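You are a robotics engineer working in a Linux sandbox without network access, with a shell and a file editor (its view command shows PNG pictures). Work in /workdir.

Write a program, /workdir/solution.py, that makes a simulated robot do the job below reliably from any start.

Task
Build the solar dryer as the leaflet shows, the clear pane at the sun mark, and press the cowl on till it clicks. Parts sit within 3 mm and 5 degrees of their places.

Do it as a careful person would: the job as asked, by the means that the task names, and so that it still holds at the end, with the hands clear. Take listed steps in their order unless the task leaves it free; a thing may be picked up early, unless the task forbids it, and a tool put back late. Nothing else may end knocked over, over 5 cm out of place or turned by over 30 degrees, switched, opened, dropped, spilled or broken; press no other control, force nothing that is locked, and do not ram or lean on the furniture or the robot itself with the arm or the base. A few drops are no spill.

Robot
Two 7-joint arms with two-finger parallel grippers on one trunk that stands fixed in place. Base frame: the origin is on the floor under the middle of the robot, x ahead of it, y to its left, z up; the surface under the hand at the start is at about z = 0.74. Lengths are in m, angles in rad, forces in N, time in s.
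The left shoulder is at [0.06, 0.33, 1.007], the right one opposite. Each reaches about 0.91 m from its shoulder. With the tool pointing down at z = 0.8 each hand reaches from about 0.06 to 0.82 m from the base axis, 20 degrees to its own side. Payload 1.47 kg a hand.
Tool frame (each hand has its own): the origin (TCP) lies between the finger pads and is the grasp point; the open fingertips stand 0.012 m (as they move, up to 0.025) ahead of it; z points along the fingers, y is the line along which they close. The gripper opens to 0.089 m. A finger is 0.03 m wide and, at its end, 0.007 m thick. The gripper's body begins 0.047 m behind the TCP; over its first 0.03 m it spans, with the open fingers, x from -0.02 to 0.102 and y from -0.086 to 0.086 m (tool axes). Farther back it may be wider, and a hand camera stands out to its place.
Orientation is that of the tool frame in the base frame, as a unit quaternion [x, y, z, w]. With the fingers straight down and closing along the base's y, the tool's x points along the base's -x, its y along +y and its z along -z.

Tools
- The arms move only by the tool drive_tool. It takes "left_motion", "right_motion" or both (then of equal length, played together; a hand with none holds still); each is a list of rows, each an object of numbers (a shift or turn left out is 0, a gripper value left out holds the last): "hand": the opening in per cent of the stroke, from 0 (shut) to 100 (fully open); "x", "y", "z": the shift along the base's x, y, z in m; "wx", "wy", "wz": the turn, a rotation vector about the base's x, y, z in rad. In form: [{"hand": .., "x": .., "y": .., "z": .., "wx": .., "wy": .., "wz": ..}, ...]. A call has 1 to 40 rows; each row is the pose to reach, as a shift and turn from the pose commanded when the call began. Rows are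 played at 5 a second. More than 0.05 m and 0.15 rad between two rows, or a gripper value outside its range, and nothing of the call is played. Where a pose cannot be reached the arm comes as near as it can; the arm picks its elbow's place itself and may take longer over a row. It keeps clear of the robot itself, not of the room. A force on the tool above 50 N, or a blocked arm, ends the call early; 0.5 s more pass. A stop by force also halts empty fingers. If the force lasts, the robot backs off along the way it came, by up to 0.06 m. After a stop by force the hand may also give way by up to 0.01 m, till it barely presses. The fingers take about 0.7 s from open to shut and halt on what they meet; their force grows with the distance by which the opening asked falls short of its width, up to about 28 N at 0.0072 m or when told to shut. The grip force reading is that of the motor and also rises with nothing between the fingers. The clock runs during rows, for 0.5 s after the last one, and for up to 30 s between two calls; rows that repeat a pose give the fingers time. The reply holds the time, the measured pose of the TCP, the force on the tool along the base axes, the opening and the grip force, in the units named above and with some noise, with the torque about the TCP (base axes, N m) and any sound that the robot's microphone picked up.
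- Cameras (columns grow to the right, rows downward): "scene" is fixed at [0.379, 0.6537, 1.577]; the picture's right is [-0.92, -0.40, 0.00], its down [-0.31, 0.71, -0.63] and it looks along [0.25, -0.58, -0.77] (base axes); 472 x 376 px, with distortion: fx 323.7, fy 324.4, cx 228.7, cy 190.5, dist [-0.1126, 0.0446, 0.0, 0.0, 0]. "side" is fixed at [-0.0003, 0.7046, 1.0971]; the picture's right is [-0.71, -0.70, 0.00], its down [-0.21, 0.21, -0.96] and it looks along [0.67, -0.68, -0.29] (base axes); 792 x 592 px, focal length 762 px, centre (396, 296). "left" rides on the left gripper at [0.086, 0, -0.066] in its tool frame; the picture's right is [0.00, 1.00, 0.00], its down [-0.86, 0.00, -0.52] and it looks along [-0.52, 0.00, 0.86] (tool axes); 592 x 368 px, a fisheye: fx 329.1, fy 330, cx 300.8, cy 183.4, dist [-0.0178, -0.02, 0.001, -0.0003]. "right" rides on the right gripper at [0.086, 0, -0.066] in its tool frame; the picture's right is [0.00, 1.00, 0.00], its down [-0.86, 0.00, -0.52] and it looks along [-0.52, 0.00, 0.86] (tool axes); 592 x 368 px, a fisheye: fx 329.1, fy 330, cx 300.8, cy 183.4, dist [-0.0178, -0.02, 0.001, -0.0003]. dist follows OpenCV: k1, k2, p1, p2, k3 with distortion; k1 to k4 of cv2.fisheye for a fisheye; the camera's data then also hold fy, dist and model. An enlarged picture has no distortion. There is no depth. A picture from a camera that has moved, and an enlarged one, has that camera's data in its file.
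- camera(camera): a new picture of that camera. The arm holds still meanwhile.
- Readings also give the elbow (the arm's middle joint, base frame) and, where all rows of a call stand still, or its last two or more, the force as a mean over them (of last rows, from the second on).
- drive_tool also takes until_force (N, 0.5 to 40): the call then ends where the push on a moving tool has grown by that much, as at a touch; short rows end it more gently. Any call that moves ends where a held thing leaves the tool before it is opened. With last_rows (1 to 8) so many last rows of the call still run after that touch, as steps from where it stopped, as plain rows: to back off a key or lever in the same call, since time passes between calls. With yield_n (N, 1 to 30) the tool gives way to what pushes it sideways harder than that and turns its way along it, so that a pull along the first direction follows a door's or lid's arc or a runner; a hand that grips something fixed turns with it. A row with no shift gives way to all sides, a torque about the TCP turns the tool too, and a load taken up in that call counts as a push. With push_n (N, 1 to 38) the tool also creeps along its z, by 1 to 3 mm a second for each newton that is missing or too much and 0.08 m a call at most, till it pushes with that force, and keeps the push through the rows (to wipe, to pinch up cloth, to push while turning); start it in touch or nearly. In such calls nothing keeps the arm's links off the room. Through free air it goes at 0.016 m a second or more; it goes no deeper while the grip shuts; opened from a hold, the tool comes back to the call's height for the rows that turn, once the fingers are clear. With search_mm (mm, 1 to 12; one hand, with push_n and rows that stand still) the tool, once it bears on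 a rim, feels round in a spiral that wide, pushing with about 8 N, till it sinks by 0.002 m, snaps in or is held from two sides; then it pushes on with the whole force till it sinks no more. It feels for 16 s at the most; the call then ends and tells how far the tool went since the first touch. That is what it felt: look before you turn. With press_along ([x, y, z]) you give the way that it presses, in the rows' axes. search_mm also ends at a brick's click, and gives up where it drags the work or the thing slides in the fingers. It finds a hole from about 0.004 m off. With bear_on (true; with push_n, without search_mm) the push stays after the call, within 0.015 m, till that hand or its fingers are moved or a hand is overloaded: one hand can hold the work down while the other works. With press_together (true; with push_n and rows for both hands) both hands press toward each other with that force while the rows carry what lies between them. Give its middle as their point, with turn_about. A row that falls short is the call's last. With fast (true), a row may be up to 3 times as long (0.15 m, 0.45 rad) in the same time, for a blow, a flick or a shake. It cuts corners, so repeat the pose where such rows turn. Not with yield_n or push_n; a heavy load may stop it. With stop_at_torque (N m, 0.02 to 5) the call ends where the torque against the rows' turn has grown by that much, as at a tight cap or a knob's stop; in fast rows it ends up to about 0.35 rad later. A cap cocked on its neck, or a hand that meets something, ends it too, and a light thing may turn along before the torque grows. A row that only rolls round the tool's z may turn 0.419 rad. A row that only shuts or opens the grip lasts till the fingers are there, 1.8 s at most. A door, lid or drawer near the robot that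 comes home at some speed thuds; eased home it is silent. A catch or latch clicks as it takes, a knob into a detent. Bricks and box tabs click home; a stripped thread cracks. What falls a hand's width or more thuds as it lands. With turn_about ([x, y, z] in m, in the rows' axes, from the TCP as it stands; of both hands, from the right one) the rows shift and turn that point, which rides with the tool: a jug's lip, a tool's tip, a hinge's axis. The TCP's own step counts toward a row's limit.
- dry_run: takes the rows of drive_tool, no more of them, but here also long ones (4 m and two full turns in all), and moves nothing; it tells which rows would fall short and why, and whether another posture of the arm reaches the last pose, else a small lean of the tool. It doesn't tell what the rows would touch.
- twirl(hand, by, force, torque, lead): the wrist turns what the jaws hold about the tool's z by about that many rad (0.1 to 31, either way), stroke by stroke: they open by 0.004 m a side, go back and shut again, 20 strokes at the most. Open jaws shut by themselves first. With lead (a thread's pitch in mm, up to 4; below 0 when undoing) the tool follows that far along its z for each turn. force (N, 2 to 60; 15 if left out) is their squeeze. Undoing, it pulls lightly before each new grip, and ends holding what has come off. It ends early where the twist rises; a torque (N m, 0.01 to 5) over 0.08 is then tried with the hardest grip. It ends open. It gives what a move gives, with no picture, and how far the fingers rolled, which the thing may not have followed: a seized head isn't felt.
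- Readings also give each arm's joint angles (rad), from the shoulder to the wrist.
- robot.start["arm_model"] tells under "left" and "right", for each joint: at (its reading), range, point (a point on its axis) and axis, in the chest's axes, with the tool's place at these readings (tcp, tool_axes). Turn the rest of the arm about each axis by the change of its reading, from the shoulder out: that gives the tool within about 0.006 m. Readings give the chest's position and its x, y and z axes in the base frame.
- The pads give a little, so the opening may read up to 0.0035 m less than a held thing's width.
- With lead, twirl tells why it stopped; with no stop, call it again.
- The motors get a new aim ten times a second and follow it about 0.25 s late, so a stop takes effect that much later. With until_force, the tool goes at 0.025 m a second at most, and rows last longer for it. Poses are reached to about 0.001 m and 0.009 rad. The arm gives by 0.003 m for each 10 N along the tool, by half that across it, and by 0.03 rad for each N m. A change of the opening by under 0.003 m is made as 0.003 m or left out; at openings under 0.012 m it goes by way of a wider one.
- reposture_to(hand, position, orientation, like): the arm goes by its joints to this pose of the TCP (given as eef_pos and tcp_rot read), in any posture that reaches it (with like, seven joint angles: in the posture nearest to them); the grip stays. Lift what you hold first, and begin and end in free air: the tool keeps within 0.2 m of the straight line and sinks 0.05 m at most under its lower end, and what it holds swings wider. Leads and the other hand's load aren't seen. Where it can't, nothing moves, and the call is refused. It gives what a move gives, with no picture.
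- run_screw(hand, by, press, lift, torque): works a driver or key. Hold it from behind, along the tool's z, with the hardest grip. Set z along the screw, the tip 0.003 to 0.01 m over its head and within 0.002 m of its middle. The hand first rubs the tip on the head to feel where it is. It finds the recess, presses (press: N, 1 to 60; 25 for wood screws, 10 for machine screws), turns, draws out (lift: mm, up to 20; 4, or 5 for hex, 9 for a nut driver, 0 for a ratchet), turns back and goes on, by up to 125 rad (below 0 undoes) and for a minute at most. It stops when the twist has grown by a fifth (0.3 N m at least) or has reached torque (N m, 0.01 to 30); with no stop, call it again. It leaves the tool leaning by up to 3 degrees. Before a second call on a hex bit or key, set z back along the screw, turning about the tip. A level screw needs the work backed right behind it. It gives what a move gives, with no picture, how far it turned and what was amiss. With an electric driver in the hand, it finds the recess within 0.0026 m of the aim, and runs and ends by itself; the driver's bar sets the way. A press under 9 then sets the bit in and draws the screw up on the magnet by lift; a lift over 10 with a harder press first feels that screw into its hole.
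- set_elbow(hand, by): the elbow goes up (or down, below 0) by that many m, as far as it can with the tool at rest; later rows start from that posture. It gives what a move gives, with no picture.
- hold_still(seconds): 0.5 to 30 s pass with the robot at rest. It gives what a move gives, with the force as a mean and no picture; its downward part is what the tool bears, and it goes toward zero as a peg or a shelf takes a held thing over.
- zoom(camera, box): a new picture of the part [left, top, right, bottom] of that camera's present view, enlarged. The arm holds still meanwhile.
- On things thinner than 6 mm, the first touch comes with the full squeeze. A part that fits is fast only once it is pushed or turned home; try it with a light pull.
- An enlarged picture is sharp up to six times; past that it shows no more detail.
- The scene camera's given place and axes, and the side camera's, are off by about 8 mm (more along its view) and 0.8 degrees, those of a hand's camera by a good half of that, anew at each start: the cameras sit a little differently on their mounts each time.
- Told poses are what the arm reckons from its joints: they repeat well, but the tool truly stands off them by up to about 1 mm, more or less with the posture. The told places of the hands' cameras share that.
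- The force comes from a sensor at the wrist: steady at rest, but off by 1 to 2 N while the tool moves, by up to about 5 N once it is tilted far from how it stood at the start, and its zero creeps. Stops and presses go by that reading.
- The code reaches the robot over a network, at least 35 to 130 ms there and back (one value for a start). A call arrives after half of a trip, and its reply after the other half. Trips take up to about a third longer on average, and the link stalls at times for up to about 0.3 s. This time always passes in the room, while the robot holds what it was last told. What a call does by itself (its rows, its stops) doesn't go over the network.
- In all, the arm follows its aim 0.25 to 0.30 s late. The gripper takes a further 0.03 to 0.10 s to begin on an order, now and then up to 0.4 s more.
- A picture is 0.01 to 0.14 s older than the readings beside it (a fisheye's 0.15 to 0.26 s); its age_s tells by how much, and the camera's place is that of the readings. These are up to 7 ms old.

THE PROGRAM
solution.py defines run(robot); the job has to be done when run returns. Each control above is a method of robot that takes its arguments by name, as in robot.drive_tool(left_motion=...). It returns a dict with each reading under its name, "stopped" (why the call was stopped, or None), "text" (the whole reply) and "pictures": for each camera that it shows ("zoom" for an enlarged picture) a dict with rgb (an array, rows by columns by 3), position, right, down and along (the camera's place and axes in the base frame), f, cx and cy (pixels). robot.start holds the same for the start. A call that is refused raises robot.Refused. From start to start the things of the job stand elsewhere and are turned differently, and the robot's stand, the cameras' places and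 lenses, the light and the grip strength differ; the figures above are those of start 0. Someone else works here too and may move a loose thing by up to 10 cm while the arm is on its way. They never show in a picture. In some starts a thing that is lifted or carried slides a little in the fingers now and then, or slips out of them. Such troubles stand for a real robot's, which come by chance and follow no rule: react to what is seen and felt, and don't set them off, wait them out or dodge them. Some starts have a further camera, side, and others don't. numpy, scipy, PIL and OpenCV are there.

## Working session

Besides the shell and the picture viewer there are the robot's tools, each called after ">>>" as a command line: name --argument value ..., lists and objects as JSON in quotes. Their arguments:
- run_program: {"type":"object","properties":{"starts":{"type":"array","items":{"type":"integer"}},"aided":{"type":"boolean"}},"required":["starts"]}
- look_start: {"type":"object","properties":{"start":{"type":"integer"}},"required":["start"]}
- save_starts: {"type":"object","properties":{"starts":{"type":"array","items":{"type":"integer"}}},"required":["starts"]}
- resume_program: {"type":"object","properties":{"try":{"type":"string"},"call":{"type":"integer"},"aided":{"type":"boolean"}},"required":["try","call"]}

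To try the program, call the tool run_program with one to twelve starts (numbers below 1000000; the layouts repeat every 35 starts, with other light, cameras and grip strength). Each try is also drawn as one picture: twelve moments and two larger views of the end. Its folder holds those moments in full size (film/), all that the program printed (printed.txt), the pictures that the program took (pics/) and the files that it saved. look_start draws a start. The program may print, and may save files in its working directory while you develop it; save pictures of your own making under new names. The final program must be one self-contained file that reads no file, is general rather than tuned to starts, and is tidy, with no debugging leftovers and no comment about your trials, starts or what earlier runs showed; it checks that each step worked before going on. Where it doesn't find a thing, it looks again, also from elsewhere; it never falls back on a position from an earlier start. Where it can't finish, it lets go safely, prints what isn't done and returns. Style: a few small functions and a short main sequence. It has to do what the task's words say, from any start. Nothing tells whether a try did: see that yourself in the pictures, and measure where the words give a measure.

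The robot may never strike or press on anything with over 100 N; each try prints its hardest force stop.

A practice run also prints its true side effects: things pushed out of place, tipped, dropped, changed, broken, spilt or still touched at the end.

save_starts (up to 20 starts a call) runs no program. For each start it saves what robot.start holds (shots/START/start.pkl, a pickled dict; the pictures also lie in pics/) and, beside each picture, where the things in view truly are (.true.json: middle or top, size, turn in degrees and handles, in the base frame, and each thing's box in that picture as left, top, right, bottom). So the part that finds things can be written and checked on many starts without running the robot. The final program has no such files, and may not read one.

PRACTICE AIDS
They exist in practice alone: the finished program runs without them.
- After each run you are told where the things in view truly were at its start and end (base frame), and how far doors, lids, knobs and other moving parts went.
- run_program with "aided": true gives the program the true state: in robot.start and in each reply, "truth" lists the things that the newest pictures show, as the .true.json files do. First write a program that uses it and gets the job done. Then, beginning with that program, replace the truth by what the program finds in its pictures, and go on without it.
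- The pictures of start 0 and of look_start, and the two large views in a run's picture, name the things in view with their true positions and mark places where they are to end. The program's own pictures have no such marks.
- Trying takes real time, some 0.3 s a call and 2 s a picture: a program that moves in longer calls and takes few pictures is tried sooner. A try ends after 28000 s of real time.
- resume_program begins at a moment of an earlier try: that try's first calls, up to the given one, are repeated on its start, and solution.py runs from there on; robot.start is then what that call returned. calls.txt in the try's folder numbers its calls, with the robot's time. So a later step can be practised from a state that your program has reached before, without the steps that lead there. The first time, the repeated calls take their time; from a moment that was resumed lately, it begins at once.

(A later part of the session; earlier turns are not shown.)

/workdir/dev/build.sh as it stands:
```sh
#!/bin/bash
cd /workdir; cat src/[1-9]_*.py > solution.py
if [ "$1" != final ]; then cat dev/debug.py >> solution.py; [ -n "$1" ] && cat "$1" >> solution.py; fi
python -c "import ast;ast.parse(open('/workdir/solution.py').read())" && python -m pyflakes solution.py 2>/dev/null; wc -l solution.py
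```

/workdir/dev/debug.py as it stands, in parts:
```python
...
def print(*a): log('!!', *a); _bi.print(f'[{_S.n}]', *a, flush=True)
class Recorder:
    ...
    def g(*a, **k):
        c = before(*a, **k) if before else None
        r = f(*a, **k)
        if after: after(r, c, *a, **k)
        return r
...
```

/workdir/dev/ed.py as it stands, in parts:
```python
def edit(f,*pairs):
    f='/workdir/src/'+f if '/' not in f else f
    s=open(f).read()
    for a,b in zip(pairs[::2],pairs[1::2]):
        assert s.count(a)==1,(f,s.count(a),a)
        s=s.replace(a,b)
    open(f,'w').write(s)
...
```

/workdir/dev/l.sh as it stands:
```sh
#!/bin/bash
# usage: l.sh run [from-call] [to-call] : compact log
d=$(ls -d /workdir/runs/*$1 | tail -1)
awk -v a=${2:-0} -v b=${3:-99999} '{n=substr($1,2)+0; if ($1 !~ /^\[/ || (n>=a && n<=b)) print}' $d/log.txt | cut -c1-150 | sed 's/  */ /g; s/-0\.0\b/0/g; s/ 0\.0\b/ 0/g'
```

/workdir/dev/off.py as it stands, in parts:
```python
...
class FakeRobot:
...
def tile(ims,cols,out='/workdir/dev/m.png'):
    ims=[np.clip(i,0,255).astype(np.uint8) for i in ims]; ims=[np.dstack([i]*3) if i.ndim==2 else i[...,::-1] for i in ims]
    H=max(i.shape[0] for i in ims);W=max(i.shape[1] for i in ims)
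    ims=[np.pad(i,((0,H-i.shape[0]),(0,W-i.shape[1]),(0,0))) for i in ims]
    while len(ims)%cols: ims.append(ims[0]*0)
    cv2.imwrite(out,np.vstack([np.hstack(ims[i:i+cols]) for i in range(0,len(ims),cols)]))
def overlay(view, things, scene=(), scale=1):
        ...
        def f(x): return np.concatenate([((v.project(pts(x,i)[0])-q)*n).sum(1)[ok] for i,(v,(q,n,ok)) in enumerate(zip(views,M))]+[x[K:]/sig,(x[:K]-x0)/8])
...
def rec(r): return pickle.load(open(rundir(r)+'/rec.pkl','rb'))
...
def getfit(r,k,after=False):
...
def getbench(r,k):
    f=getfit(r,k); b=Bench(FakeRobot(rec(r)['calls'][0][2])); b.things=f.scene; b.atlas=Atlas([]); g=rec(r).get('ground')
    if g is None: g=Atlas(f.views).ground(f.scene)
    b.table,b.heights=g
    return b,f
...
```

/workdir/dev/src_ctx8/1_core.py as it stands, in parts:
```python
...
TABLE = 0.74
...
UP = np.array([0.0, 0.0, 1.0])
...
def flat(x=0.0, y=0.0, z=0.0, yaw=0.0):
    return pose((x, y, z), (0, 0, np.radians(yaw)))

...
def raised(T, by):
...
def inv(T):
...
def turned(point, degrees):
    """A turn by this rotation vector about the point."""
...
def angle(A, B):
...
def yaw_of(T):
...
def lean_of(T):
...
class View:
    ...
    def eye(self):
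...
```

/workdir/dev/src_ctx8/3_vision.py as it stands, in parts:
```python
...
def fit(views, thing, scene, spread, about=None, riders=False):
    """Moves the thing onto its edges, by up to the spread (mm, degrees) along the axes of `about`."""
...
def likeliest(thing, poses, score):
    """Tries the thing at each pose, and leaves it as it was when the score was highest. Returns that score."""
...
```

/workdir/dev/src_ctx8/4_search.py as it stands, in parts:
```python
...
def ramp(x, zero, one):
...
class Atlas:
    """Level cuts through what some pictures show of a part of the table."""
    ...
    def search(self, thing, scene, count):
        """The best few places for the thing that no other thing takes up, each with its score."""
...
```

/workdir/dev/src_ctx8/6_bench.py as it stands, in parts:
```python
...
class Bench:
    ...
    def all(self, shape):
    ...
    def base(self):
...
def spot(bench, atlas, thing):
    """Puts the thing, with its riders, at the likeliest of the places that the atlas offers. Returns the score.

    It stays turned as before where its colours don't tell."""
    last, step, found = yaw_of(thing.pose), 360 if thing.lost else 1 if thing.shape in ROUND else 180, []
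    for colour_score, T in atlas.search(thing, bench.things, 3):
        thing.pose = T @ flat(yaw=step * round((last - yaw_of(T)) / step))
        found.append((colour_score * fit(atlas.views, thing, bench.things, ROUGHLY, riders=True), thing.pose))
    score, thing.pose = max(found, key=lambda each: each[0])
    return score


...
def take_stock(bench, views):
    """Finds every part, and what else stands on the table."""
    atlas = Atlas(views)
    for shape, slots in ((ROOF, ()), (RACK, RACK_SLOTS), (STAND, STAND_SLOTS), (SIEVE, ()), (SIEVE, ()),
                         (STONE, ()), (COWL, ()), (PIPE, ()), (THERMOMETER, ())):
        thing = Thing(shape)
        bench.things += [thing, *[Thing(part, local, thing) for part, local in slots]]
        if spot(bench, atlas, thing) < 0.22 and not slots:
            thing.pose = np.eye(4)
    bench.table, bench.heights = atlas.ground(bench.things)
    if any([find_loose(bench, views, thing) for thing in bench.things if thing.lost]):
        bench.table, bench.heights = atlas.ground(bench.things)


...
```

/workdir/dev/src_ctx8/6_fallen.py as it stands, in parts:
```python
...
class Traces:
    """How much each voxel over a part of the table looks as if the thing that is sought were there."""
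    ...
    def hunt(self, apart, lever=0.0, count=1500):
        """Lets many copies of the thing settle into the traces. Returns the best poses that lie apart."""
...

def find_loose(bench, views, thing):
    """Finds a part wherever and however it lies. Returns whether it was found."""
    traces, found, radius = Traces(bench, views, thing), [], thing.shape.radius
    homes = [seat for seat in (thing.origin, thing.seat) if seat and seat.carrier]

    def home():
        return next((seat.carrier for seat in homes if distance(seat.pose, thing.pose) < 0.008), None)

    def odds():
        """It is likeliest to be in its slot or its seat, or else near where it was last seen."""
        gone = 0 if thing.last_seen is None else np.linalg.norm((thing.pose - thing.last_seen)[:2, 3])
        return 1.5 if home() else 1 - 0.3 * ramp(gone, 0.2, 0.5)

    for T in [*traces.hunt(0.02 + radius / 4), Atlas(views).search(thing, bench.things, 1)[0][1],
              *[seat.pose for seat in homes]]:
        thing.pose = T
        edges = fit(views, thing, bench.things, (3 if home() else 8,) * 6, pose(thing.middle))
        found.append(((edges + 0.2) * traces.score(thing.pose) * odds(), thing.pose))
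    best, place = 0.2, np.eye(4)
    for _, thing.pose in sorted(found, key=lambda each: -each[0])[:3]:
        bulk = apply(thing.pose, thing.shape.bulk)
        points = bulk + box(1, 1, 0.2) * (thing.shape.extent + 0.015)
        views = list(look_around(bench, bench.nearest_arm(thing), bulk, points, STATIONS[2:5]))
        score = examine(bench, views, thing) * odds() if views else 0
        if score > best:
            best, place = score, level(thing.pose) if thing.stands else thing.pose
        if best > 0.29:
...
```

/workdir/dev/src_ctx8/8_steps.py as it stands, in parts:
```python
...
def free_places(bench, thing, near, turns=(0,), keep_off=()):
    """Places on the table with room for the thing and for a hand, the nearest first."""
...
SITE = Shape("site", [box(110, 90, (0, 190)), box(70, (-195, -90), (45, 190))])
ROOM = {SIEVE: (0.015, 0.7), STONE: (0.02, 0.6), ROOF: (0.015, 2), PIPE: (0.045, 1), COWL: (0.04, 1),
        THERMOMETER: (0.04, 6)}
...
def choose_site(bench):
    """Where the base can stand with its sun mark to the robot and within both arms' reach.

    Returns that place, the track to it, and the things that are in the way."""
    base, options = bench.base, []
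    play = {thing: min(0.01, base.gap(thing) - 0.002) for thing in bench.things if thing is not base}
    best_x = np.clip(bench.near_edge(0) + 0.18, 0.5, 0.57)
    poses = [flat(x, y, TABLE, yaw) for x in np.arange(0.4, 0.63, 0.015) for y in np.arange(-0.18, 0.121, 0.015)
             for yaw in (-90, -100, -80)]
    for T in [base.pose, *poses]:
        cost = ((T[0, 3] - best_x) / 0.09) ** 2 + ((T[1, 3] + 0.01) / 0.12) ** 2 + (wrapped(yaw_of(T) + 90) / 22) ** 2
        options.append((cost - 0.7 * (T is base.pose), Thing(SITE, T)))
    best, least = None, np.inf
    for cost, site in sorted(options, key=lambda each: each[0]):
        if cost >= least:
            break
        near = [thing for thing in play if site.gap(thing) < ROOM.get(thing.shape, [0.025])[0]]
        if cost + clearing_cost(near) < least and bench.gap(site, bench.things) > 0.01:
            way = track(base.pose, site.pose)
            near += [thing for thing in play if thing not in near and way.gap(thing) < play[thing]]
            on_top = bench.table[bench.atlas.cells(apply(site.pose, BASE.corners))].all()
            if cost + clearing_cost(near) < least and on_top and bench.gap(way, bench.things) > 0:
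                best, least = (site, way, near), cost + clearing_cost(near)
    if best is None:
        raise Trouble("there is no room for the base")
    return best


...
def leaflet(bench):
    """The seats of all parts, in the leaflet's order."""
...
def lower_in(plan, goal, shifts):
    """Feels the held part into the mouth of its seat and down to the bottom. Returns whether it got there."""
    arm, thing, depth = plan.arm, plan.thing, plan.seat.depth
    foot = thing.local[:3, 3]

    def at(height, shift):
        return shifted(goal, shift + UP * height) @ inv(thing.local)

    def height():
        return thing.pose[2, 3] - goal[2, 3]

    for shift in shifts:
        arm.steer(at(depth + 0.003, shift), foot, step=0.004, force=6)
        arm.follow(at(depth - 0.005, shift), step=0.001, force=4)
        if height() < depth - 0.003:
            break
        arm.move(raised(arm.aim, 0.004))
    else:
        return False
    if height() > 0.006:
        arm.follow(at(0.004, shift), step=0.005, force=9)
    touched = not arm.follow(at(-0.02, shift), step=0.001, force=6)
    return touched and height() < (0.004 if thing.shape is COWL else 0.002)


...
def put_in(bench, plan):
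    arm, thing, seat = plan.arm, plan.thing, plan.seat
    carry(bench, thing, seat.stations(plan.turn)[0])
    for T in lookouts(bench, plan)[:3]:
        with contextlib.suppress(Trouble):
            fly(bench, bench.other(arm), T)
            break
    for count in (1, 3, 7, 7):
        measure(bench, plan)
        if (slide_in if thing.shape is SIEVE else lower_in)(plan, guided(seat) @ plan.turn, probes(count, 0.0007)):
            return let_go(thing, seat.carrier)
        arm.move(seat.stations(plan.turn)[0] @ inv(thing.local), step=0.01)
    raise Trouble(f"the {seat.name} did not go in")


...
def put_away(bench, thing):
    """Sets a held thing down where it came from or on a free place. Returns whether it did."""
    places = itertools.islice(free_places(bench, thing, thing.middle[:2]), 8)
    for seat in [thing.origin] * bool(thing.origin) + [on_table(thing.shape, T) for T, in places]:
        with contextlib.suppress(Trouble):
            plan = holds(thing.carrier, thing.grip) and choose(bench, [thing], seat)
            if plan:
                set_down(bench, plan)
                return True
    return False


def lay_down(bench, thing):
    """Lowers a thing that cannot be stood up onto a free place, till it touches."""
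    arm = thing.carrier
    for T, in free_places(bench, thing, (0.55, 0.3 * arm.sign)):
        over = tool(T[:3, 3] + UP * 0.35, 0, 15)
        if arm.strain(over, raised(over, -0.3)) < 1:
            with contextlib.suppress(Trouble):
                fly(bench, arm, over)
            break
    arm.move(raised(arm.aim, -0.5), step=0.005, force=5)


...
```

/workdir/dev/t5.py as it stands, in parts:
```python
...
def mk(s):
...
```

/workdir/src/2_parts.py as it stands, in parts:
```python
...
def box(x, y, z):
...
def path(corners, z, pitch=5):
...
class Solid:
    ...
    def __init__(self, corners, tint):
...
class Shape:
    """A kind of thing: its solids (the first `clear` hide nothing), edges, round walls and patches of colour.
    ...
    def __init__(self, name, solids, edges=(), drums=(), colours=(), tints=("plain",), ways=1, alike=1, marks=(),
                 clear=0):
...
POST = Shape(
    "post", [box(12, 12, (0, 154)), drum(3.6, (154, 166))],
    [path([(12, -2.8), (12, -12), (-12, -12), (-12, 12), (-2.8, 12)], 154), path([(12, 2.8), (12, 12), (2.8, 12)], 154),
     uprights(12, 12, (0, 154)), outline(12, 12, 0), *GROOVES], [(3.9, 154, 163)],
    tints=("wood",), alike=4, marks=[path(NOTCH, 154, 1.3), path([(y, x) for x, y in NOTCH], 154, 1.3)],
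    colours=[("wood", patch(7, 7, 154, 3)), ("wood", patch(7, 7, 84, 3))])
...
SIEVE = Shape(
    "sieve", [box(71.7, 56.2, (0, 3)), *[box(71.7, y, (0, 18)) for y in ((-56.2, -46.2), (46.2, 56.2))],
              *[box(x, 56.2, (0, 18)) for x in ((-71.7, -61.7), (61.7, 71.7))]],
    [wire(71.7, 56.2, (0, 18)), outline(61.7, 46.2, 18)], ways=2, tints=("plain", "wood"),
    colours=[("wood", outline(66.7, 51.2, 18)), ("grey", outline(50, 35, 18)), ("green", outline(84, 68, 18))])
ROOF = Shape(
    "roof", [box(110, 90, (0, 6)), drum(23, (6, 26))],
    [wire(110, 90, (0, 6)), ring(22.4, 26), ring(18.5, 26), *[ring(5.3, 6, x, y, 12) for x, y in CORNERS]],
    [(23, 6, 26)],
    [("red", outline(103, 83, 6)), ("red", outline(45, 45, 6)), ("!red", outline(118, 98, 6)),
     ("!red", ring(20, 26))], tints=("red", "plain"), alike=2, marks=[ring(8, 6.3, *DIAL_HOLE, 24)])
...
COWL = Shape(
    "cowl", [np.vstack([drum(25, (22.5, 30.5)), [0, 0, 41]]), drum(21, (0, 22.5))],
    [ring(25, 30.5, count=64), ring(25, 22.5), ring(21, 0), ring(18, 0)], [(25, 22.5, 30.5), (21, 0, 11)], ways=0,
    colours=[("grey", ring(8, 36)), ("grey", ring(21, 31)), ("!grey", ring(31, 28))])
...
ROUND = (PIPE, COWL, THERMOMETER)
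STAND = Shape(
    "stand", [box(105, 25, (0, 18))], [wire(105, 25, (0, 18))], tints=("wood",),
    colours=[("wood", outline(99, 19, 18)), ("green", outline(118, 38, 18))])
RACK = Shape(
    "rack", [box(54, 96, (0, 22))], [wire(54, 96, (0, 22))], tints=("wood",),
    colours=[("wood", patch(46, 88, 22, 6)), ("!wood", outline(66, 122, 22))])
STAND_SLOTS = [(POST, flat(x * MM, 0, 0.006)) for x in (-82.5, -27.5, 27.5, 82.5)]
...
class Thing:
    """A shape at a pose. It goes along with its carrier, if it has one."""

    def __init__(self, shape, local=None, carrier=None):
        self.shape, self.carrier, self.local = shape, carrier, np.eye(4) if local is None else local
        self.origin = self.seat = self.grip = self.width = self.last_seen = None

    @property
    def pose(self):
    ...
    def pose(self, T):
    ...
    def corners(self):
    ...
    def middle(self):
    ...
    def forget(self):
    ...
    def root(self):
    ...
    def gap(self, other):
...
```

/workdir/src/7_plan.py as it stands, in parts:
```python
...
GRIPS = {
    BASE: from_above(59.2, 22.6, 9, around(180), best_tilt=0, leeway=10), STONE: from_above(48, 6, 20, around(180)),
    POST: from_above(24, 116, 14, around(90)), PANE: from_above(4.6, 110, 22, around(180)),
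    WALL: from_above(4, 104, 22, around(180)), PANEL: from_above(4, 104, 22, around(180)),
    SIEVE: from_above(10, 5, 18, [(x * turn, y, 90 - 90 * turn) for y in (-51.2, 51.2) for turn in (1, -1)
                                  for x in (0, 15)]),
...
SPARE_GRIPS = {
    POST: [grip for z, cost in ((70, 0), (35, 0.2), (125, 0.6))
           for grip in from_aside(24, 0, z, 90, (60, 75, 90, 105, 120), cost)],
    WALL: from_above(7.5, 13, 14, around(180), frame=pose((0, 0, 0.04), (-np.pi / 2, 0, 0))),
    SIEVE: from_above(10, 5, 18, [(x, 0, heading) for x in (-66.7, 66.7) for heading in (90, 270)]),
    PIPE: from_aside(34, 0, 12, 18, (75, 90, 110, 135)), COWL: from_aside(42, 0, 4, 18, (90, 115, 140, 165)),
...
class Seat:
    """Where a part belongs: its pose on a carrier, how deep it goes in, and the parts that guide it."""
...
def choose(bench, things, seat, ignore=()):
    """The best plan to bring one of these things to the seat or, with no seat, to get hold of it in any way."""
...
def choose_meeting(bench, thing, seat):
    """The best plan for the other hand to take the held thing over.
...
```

```bash
cd /workdir; cat > dev/t22.py <<'E'
exec(open('/workdir/dev/t5.py').read().split("if __name__")[0])
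# chains of hand-overs when only one arm serves the seat
pf=plans_for; only=[None]
def plans_for(arm,thing,grip,seat):
    return pf(arm,thing,grip,seat) if seat is None or only[0] in (None,arm.side) else iter(())
def sim(shape,k,side,want):
    b=mk(4); b.base.pose=flat(.52,-.05,TABLE,-90); seats=leaflet(b); only[0]=want
    b.things=[t for t in b.things if t.root is b.base or t.shape is shape or t.root.shape in(RACK,STAND) or t.shape is ROOF or b.base.gap(t)>0.02]
    for seat in seats:
        t=[t for t in b.all(seat.shape) if t not in [e.part for e in seats]]
        if seat.shape is shape: t=t[0]; break
        if t: t=t[0]; t.carrier=seat.carrier; t.local=seat.local; seat.part=t
    G=GRIPS[shape]+SPARE_GRIPS.get(shape,[]); g=G[k%len(G)]; arm=b.arms[side]
    t.carrier,t.local,t.grip=arm,inv(g.held),g; t0=time.time(); out=[shape.name,k%len(G),'GRIP' if k%len(G)<len(GRIPS[shape]) else 'spare',arm.side[0],'want',want]
    p=choose(b,[t],seat)
    for _ in range(6):
        if p and p.seat: out+=['OK']; break
        try: p=choose_meeting(b,t,seat)
        except Trouble as e: out+=[str(e)]; break
        t.carrier,t.local,t.grip=p.arm,inv(p.grip.held),p.grip
        out+=[f'> {p.arm.side[0]} {p.cost:.1f} {(p.grip.pose[:3,3]*1000).round().astype(int)}']
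    else: out+=['LOOP']
    print(*out,f'{time.time()-t0:.0f}s',flush=True)
for n in sys.argv[1:]:
    shape=globals()[n]
    for k,side,want in ((2,0,'right'),(2,1,'left'),(-1,0,'left'),(-1,0,'right'),(-10,1,'left'),(-7,0,'left')):
        sim(shape,k,side,want)
E
(python dev/t22.py WALL PANE POST SIEVE STONE > dev/o1.txt 2>&1 &  python dev/t22.py ROOF PIPE COWL THERMOMETER > dev/o2.txt 2>&1; wait); cat dev/o1.txt dev/o2.txt | sed 's/  */ /g'
```

```text
runner wall 2 GRIP l want right > r 0.0 [ 0 0 -1] > l 0.2 [-59 0 119] > r 0.0 [ -3 0 132] OK 0s
runner wall 2 GRIP r want left > l 0.0 [ 0 0 -1] > r 0.2 [-59 0 119] > l 0.0 [ -6 0 133] OK 0s
runner wall 47 spare l want left > r 0.0 [ 0 0 -1] > l 0.0 [ -6 0 133] OK 0s
runner wall 47 spare l want right > r 0.0 [ 0 0 -1] > l 0.2 [-59 0 119] > r 0.0 [ -3 0 132] OK 0s
runner wall 38 spare r want left > l 0.0 [ -6 0 133] OK 0s
runner wall 41 spare l want left > r 0.0 [ 0 0 -1] > l 0.0 [ -6 0 133] OK 0s
clear pane 2 GRIP l want right > r 0.0 [-79 0 68] > l 0.0 [ 0 0 -1] > r 0.0 [ -6 0 140] OK 1s
clear pane 2 GRIP r want left > l 0.0 [-79 0 68] > r 0.0 [ 0 0 -1] > l 0.0 [ -6 0 140] OK 0s
clear pane 37 spare l want left > r 0.0 [-79 0 68] > l 0.0 [ -6 0 140] OK 0s
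clear pane 37 spare l want right > r 0.0 [-79 0 68] > l 0.0 [ 0 0 -1] > r 0.0 [ -6 0 140] OK 0s
clear pane 28 spare r want left > l 0.0 [ -6 0 140] OK 0s
clear pane 31 spare l want left > r 0.0 [-79 0 68] > l 0.0 [ -6 0 140] OK 0s
post 2 GRIP l want right > r 0.0 [-18 0 70] > l 0.2 [ 0 17 30] > r 0.0 [ -6 0 146] OK 1s
post 2 GRIP r want left > l 0.0 [-18 0 70] > r 0.2 [ 0 -17 30] > l 0.0 [ 0 6 146] OK 0s
post 147 spare l want left > r 0.0 [ 0 -16 79] > l 0.0 [ 0 8 146] OK 0s
post 147 spare l want right > r 0.0 [ 0 -16 79] > l 0.2 [-18 0 35] > r 0.0 [ -6 0 146] OK 1s
post 138 spare r want left > l 0.0 [ 0 -16 79] > r 0.2 [18 0 35] > l 0.0 [ 6 0 146] OK 1s
post 141 spare l want left OK 0s
sieve 2 GRIP l want right > r 0.0 [-73 0 9] > l 0.0 [ 0 -57 9] > r 1.1 [ 3 51 33] OK 3s
sieve 2 GRIP r want left > l 0.0 [73 0 9] > r 0.0 [-73 0 9] > l 1.1 [ 3 51 33] OK 2s
sieve 107 spare l want left > r 0.0 [-73 0 9] > l 1.1 [ 3 51 33] OK 2s
sieve 107 spare l want right > r 1.0 [ 3 -51 33] OK 2s
sieve 98 spare r want left > l 1.2 [ -3 -51 33] OK 2s
sieve 101 spare l want left > r 0.0 [-73 0 9] > l 1.1 [ 3 51 33] OK 2s
stone 2 GRIP l want right > r 0.0 [-46 0 11] > l 0.0 [46 0 11] > r 0.0 [-3 0 32] OK 0s
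stone 2 GRIP r want left > l 0.0 [-46 0 11] > r 0.0 [46 0 11] > l 0.1 [-5 0 34] OK 1s
stone 37 spare l want left > r 0.0 [46 0 11] > l 0.1 [-5 0 34] OK 0s
stone 37 spare l want right > r 0.0 [46 0 11] > l 0.0 [-46 0 11] > r 0.0 [-3 0 32] OK 0s
stone 28 spare r want left > l 0.1 [-5 0 34] OK 0s
stone 31 spare l want left > r 0.0 [-46 0 11] > l 0.1 [ 7 0 35] OK 0s
roof 2 GRIP l want right > r 0.0 [-111 0 3] > l 0.0 [ 0 -91 3] > r 0.0 [ 0 -5 36] OK 2s
roof 2 GRIP r want left > l 0.0 [-111 0 3] > r 0.0 [ 0 -91 3] > l 0.2 [-7 2 37] OK 4s
roof 191 spare l want left > r 0.0 [-111 0 3] > l 0.2 [ 6 -4 37] OK 3s
roof 191 spare l want right > r 0.1 [ 0 -7 37] OK 2s
roof 182 spare r want left > l 0.1 [-7 2 37] OK 2s
roof 185 spare l want left > r 0.0 [-111 0 3] > l 0.2 [ 6 -4 37] OK 3s
pipe 2 GRIP l want right > r 0.0 [-16 0 6] > l 1.5 [-5 0 61] > r 0.0 [-16 0 6] > l 1.5 [-5 0 61] > r 0.0 [-16 0 6] > l 1.5 [-5 0 61] LOOP 64s
pipe 2 GRIP r want left > l 0.0 [-16 0 6] > r 1.5 [-5 0 61] > l 0.0 [-16 0 6] > r 1.5 [-5 0 61] > l 0.0 [-16 0 6] > r 1.5 [-5 0 61] LOOP 57s
pipe 299 spare l want left > r 1.5 [-5 0 61] > l 0.0 [-16 0 6] > r 1.5 [-5 0 61] > l 0.0 [-16 0 6] > r 1.5 [-5 0 61] > l 0.0 [-16 0 6] LOOP 64s
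pipe 299 spare l want right > r 0.0 [-5 0 61] OK 3s
pipe 290 spare r want left > l 0.0 [ 2 -5 61] OK 4s
pipe 293 spare l want left OK 0s
cowl 2 GRIP l want right > r 0.0 [ -4 -3 -12] > l 1.5 [-5 0 37] > r 0.0 [ -4 -3 -12] > l 1.5 [-5 0 37] > r 0.0 [ -4 -3 -12] > l 1.5 [-5 0 37] LOOP 65s
cowl 2 GRIP r want left > l 0.0 [ -4 -3 -12] > r 1.5 [-5 0 37] > l 0.0 [ -4 -3 -12] > r 1.5 [-5 0 37] > l 0.0 [ -4 -3 -12] > r 1.5 [-5 0 37] LOOP 58s
cowl 299 spare l want left > r 1.5 [-5 -1 37] > l 0.0 [ -3 -4 -12] > r 1.5 [-5 0 37] > l 0.0 [ -4 -3 -12] > r 1.5 [-5 0 37] > l 0.0 [ -4 -3 -12] LOOP 67s
cowl 299 spare l want right > r 0.0 [-5 -1 37] OK 3s
cowl 290 spare r want left > l 0.0 [-5 0 37] OK 3s
cowl 293 spare l want left OK 0s
thermometer 2 GRIP l want right > r 0.0 [-18 0 6] > l 1.5 [ 0 0 58] > r 0.0 [-18 0 6] > l 1.5 [ 0 0 58] > r 0.0 [-18 0 6] > l 1.5 [ 0 0 58] LOOP 67s
thermometer 2 GRIP r want left > l 0.0 [-18 0 6] > r 1.5 [ 0 0 58] > l 0.0 [-18 0 6] > r 1.5 [ 0 0 58] > l 0.0 [-18 0 6] > r 1.5 [ 0 0 58] LOOP 51s
thermometer 407 spare l want left > r 0.0 [ -2 -3 -12] > l 0.1 [ 0 0 58] OK 5s
thermometer 407 spare l want right > r 1.0 [-1 -4 59] OK 3s
thermometer 398 spare r want left > l 0.0 [ -3 -2 -12] > r 0.4 [16 5 34] > l 0.3 [ 1 -2 59] OK 24s
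thermometer 401 spare l want left > r 0.0 [ -3 -1 -12] > l 0.1 [ 0 0 58] OK 4s
```

```bash
cd /workdir; cat dev/t11.py; python - <<'E'
exec(open('/workdir/dev/off.py').read())
F=rec('025_start50')['fits']
print([(i,f['n'],len(f['views'])) for i,f in enumerate(F) if 195<f['n']<240 and (i==0 or F[i-1]['n']!=f['n'])])
E
```

```text
# offline finder test: lists all (survey fit, close fit) pairs in runs and reruns both hunts
exec(open('/workdir/dev/off.py').read())
import re
ims=[]
for r in sys.argv[1:]:
    r,_,only=r.partition(':'); F=rec(r)['fits']; seen=set()
    for k,f in enumerate(F):
        name=f['scene'][f['thing']][0]; ids=tuple(v['n'] for v in f['views'])
        if only and str(k) not in only.split(','): continue
        survey=tuple(f['spread'])==(8,)*6; close=f['spread'][3] in(9,6) and f['scene'][f['thing']][2] is None and len({v['side'] for v in f['views']})==1
        if (ids,name) in seen or not(survey or close): continue
        seen.add((ids,name)); b,g=getbench(r,k); t=g.thing; t0=time.time()
        if survey:
            tr=Traces(b,g.views,t); out=[]
            for T in [*tr.hunt(0.02+t.shape.radius/4),Atlas(g.views).search(t,b.things,1)[0][1]]:
                t.pose=T; e=fit(g.views,t,b.things,(8,)*6,pose(t.middle)); out.append(((e+.2)*tr.score(t.pose),e,tr.score(t.pose),(t.middle*1000).round()))
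            print(r,k,name,'survey',*[f'{e:.2f}*{c:.2f} {m}' for s,e,c,m in sorted(out,key=lambda x:-x[0])[:3]],f'{time.time()-t0:.0f}s',flush=True)
        else:
            m=t.middle; s=examine(b,g.views,t)
            print(r,k,name,f'   close {s:.2f} e={agreement(g.views,[t],b.things):.2f}',(m*1000).round(),'->',(t.corners.mean(0)*1000).round(),f'lean {lean_of(t.pose):.0f} yaw {yaw_of(t.pose):.0f}',f'{time.time()-t0:.0f}s',flush=True)
            ims.append(overlay(g.views[len(g.views)//2],[t],b.things,0.5))
if ims: tile(ims,5,'/workdir/dev/m%s.png'%os.environ.get('M',''))
[(123, 203, 1), (125, 218, 6), (133, 224, 3), (154, 230, 3), (175, 236, 3), (196, 238, 1), (198, 239, 1)]
```

```bash
cd /workdir; python - <<'E'
import sys; sys.path.insert(0,'dev'); from ed import *
edit('6_fallen.py',
'''def find_loose(bench, views, thing):
    """Finds a part wherever and however it lies. Returns whether it was found."""
    traces, found, radius = Traces(bench, views, thing), [], thing.shape.radius
    homes = [seat for seat in (thing.origin, thing.seat) if seat and seat.carrier]
''','''def stances(seat):
    """The poses that a part can have in a slot. In the stand a post may also lean on the slot's rim."""
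    leans = [14 * flat(yaw=yaw)[:3, 0] for yaw in range(0, 360, 45) if seat.carrier.shape is STAND]
    return [seat.pose] + [raised(seat.pose @ turned(UP * 0.006, lean), 0.003) for lean in leans]


def fit_stance(views, thing, scene, seat):
    def score():
        return fit(views, thing, scene, (3, 3, 3, 3, 3, 3)) * (1 - 0.2 * (angle(seat.pose, thing.pose) > 7))

    return likeliest(thing, stances(seat), score)


def find_loose(bench, views, thing):
    """Finds a part wherever and however it lies. Returns whether it was found."""
    homes = [seat for seat in (thing.origin, thing.seat) if seat and seat.carrier]
    for post in bench.all(POST) if thing.shape is POST else []:
        if post.carrier and post.carrier.shape is STAND:
            fit_stance(views, post, bench.things, post.origin)
    traces, found = Traces(bench, views, thing), []
''',
'''    for T in [*traces.hunt(0.02 + radius / 4), Atlas(views).search(thing, bench.things, 1)[0][1],
              *[seat.pose for seat in homes]]:
        thing.pose = T
        edges = fit(views, thing, bench.things, (3 if home() else 8,) * 6, pose(thing.middle))
        found.append(((edges + 0.2) * traces.score(thing.pose) * odds(), thing.pose))
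''','''    def note(edges):
        found.append(((edges + 0.2) * traces.score(thing.pose) * odds(), thing.pose))

    for thing.pose in [*traces.hunt(0.02 + thing.shape.radius / 4), Atlas(views).search(thing, bench.things, 1)[0][1]]:
        note(fit(views, thing, bench.things, (8,) * 6, pose(thing.middle)))
    for seat in homes:
        note(fit_stance(views, thing, bench.things, seat))
''')
edit('6_bench.py','''        thing = Thing(shape)
        bench.things += [thing, *[Thing(part, local, thing) for part, local in slots]]
''','''        thing = Thing(shape)
        bench.things += [thing, *[Thing(part, local, thing, Seat("slot", part, thing, local, 16)) for part, local in slots]]
''',
'''    last, step, found = yaw_of(thing.pose), 360 if thing.lost else 1 if thing.shape in ROUND else 180, []
    for colour_score, T in atlas.search(thing, bench.things, 3):
''','''    last, step, found = yaw_of(thing.pose), 360 if thing.lost else 1 if thing.shape in ROUND else 180, []
    offers = atlas.search(thing, bench.things, 3)
    for colour_score, T in offers + [(offers[0][0], thing.pose)] * (not thing.lost):
''')
edit('2_parts.py','''    def __init__(self, shape, local=None, carrier=None):
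        self.shape, self.carrier, self.local = shape, carrier, np.eye(4) if local is None else local
        self.origin = self.seat = self.grip = self.width = self.last_seen = None
''','''    def __init__(self, shape, local=None, carrier=None, origin=None):
        self.shape, self.carrier, self.local = shape, carrier, np.eye(4) if local is None else local
        self.origin = origin
        self.seat = self.grip = self.width = self.last_seen = None
''')
E
grep -n 'origin' src/*.py
```

```text
src/2_parts.py:199:    def __init__(self, shape, local=None, carrier=None, origin=None):
src/2_parts.py:201:        self.origin = origin
src/6_fallen.py:135:    homes = [seat for seat in (thing.origin, thing.seat) if seat and seat.carrier]
src/6_fallen.py:138:            fit_stance(views, post, bench.things, post.origin)
src/8_steps.py:96:    if thing.stands or thing.carrier and not thing.origin:
src/8_steps.py:97:        thing.origin = Seat("place", thing.shape, thing.carrier, thing.local, 16 if thing.carrier else 0)
src/8_steps.py:112:    let_go(thing, thing.origin.carrier)
src/8_steps.py:538:    for seat in [thing.origin] * bool(thing.origin) + [on_table(thing.shape, T) for T, in places]:
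```

```bash
cd /workdir; python - <<'E'
import sys; sys.path.insert(0,'dev'); from ed import *
edit('8_steps.py',
'''    if thing.stands or thing.carrier and not thing.origin:
''','''    if thing.stands or thing.root.shape in (RACK, STAND) and lean_of(thing.pose) < 6:
''',
'''    return touched and height() < (0.004 if thing.shape is COWL else 0.002)''','''    return touched and height() < min(0.004, depth / 2)''',
'''    for count in (1, 3, 7, 7):''','''    for count in (1, 3, 7, 16):''',
'''        options.append((cost - 0.7 * (T is base.pose), Thing(SITE, T)))
''','''        stretch = max(np.linalg.norm(T[:2, 3] - arm.points[0, :2]) for arm in bench.arms)
        options.append((cost + 2 * ramp(stretch, 0.635, 0.675) - 0.7 * (T is base.pose), Thing(SITE, T)))
''',
'''    places = itertools.islice(free_places(bench, thing, thing.middle[:2]), 8)
''','''    places = itertools.islice(free_places(bench, thing, thing.middle[:2], keep_off=[Thing(YARD, bench.base.pose)]), 8)
''',
'''    for T, in free_places(bench, thing, (0.55, 0.3 * arm.sign)):
''','''    for T, in free_places(bench, thing, (0.55, 0.3 * arm.sign), keep_off=[Thing(YARD, bench.base.pose)]):
''',
'''ROOM = {SIEVE''','''YARD = Shape("yard", [box(190, 170, (0, 190))])
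ROOM = {SIEVE''')
E
cat > dev/t23.py <<'E'
exec(open('/workdir/dev/off.py').read())
r='025_start50'; b,g=getbench(r,125); t=g.thing; stand=b.all(STAND)[0]
for p,(sh,loc) in zip(b.all(POST),STAND_SLOTS): p.origin=Seat('slot',POST,stand,loc,16); print((p.middle*1000).round(),p is t,p.carrier and p.carrier.shape.name,(p.origin.pose[:3,3]*1000).round())
t.last_seen=t.origin.pose; t.forget()
V=iter([getfit(r,k).views for k in (133,154,175)])
def look_around(b,arm,bulk,*a):
    print('look at',(bulk*1000).round()); return next(V)
print(find_loose(b,g.views,t))
for p in b.all(POST): print((p.corners.mean(0)*1000).round(),round(lean_of(p.pose)),p is t,p.carrier and p.carrier.shape.name)
v=getfit(r,133).views
tile([overlay(x,b.all(POST),b.things,0.7) for x in v],3)
E
python dev/t23.py; python dev/t5.py 0 0 1 2 3 4 5 6 7 8 9 10 11 12 13 14 15 16 17 18 19 | sed 's/  */ /g'; python dev/t23.py >/dev/null
```

```text
[649. 421. 823.] False stand [649. 421. 746.]
[678. 434. 830.] True None [596. 405. 746.]
[544. 389. 823.] False stand [544. 389. 746.]
[491. 373. 823.] False stand [491. 373. 746.]
look at [614. 408. 824.]
look at [628. 441. 802.]
look at [574. -25. 782.]
True
[667. 427. 830.] 14 False stand
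[615. 408. 826.] 15 True stand
[544. 389. 829.] 0 False stand
[492. 373. 829.] 0 False stand
0 shift sieve 19cm 0.25 base [ 681. -62. -177.] -> [490. -45. -90.] ('r', np.float64(0.25)) (2s)
1 base [549. -58. -91.] -> [549. -58. -91.] ('l', np.float64(0.15)) (0s)
2 base [ 629. -103. -82.] -> [ 520. -90. -100.] ('r', np.float64(0.17)) (1s)
3 shift sieve 7cm 0.15 shift sieve 2cm 0.26 base [565. 15. 2.] -> [490. 30. -90.] ('l', np.float64(0.25)) (4s)
4 base [557. -1. -85.] -> [557. -1. -85.] ('l', np.float64(0.15)) (0s)
5 shift sieve 36cm 0.42 base [ 689. -140. 81.] -> [520. -60. -90.] ('r', np.float64(0.38)) (4s)
6 shift sieve 4cm 0.26 shift sieve 30cm 0.27 base [696. -42. -91.] -> [550. -45. -90.] ('r', np.float64(0.26)) (4s)
7 shift sieve 49cm 0.26 base [ 578. -117. -95.] -> [535. -90. -90.] ('r', np.float64(0.16)) (4s)
8 shift stone 31cm 0.22 shift thermometer 12cm 0.16 base [647. -99. -90.] -> [520. -60. -90.] ('r', np.float64(0.15)) (13s)
9 shift sieve 43cm 0.4 shift sieve 41cm 0.34 base [ 692. -139. -94.] -> [ 490. -105. -90.] ('r', np.float64(0.16)) (10s)
10 base [422. -55. 84.] -> [580. -45. -80.] ('r', np.float64(0.35)) (1s)
11 shift sieve 48cm 0.29 shift sieve 46cm 0.3 base [ 629. -104. -97.] -> [520. -90. -90.] ('r', np.float64(0.16)) (8s)
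12 base [645. 0. -90.] -> [550. -15. -90.] ('l', np.float64(0.15)) (0s)
13 base [617. -5. -90.] -> [617. -5. -90.] ('l', np.float64(0.15)) (0s)
14 base [657. -10. -85.] -> [550. -15. -90.] ('r', np.float64(0.16)) (0s)
15 shift sieve 31cm 0.39 base [608. -51. -88.] -> [565. -45. -90.] ('l', np.float64(0.15)) (2s)
16 shift sieve 36cm 0.36 base [ 485. -159. -178.] -> [475. -90. -90.] ('r', np.float64(0.27)) (5s)
17 base [705. -7. -92.] -> [550. 15. -90.] ('r', np.float64(1.3)) (0s)
18 shift sieve 33cm 0.35 shift sieve 24cm 0.37 base [689. -58. -80.] -> [550. -30. -90.] ('r', np.float64(0.17)) (5s)
19 shift sieve 16cm 0.38 base [663. 4. -88.] -> [550. 0. -90.] ('l', np.float64(0.17)) (2s)
```

View /workdir/dev/m.png

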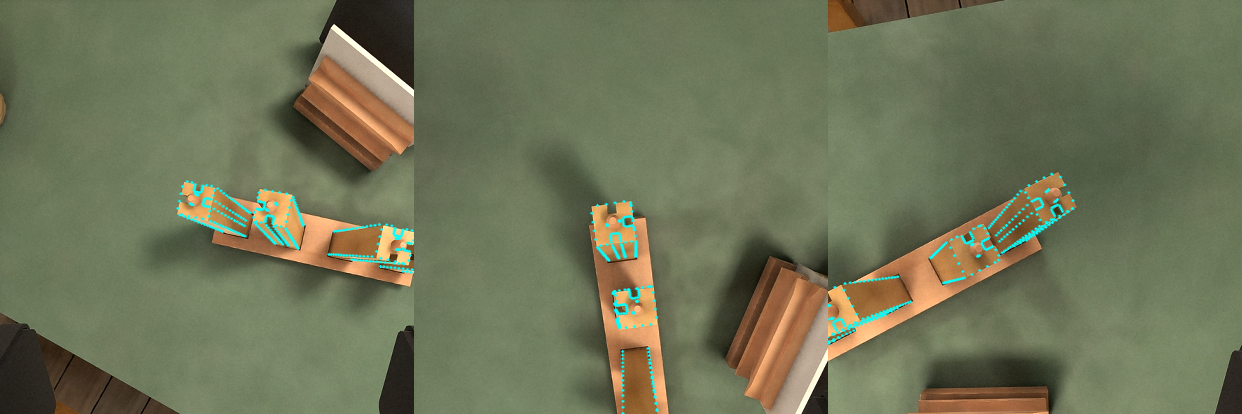

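```bash
cd /workdir; dev/l.sh 025_start53 42 52 | cut -c1-150;  dev/l.sh 025_start50 42 52 | cut -c1-150; python - <<'E'
exec(open('/workdir/dev/off.py').read())
for r_ in ('025_start53','025_start50'):
  for n,(name,kw,r) in enumerate(rec(r_)['calls'][:52]):
    if isinstance(r,dict) and r.get('truth') and n>40:
        print(n,name,[x['centre'][:2] for x in r['truth'] if 'sieve' in x['name']])
E
```

```text
[43 92s] fit#54 sieve + r 0.72 d= -0.2 1.3 0 0 0 0.1
[43 92s] plan table right cost 0.06 pick [ 537. -175. 773.] hd 105 tilt 10 put [ 625. -625. 773.] hd 60
[46 96s] fit#55 sieve + r 0.79 d= -0.4 0 0 0 0 0
[51 106s] !! Trying again: the sieve was not gripped.
[43 90s] fit#54 sieve + r 0.79 d= 0 0.2 0 0 0 -0.1
[43 90s] plan table right cost 0.27 pick [ 434. -251. 771.] hd 1 tilt 0 put [ 441. -561. 771.] hd 1
[46 95s] fit#55 sieve + r 0.66 d= -0.1 -0.3 0 0 0 0
[50 103s] !! Trying again: the sieve was not gripped.
41 reposture_to [[0.467, 0.111], [0.492, -0.199]]
42 reposture_to [[0.467, 0.111], [0.492, -0.199]]
43 zoom [[0.467, 0.111], [0.492, -0.199]]
44 drive_tool [[0.467, 0.111], [0.492, -0.199]]
45 drive_tool [[0.467, 0.111], [0.492, -0.199]]
46 zoom [[0.467, 0.111], [0.492, -0.199]]
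47 drive_tool [[0.467, 0.111], [0.439, -0.149]]
48 drive_tool [[0.467, 0.111], [0.439, -0.149]]
49 drive_tool [[0.467, 0.111], [0.439, -0.149]]
50 drive_tool [[0.467, 0.111], [0.439, -0.149]]
51 drive_tool [[0.467, 0.111], [0.439, -0.149]]
41 reposture_to [[0.408, 0.146], [0.418, -0.2]]
42 reposture_to [[0.408, 0.146], [0.418, -0.2]]
43 zoom [[0.408, 0.146], [0.418, -0.2]]
44 drive_tool [[0.408, 0.146], [0.418, -0.2]]
45 drive_tool [[0.408, 0.146], [0.418, -0.2]]
46 zoom [[0.408, 0.146], [0.418, -0.2]]
47 drive_tool [[0.408, 0.146], [0.424, -0.17]]
48 drive_tool [[0.408, 0.146], [0.424, -0.17]]
49 drive_tool [[0.408, 0.146], [0.424, -0.17]]
50 drive_tool [[0.408, 0.146], [0.424, -0.17]]
51 drive_tool [[0.408, 0.146], [0.424, -0.17]]
```

```bash
cd /workdir; dev/build.sh; python -c "import solution"
```

```text
2229 solution.py
```

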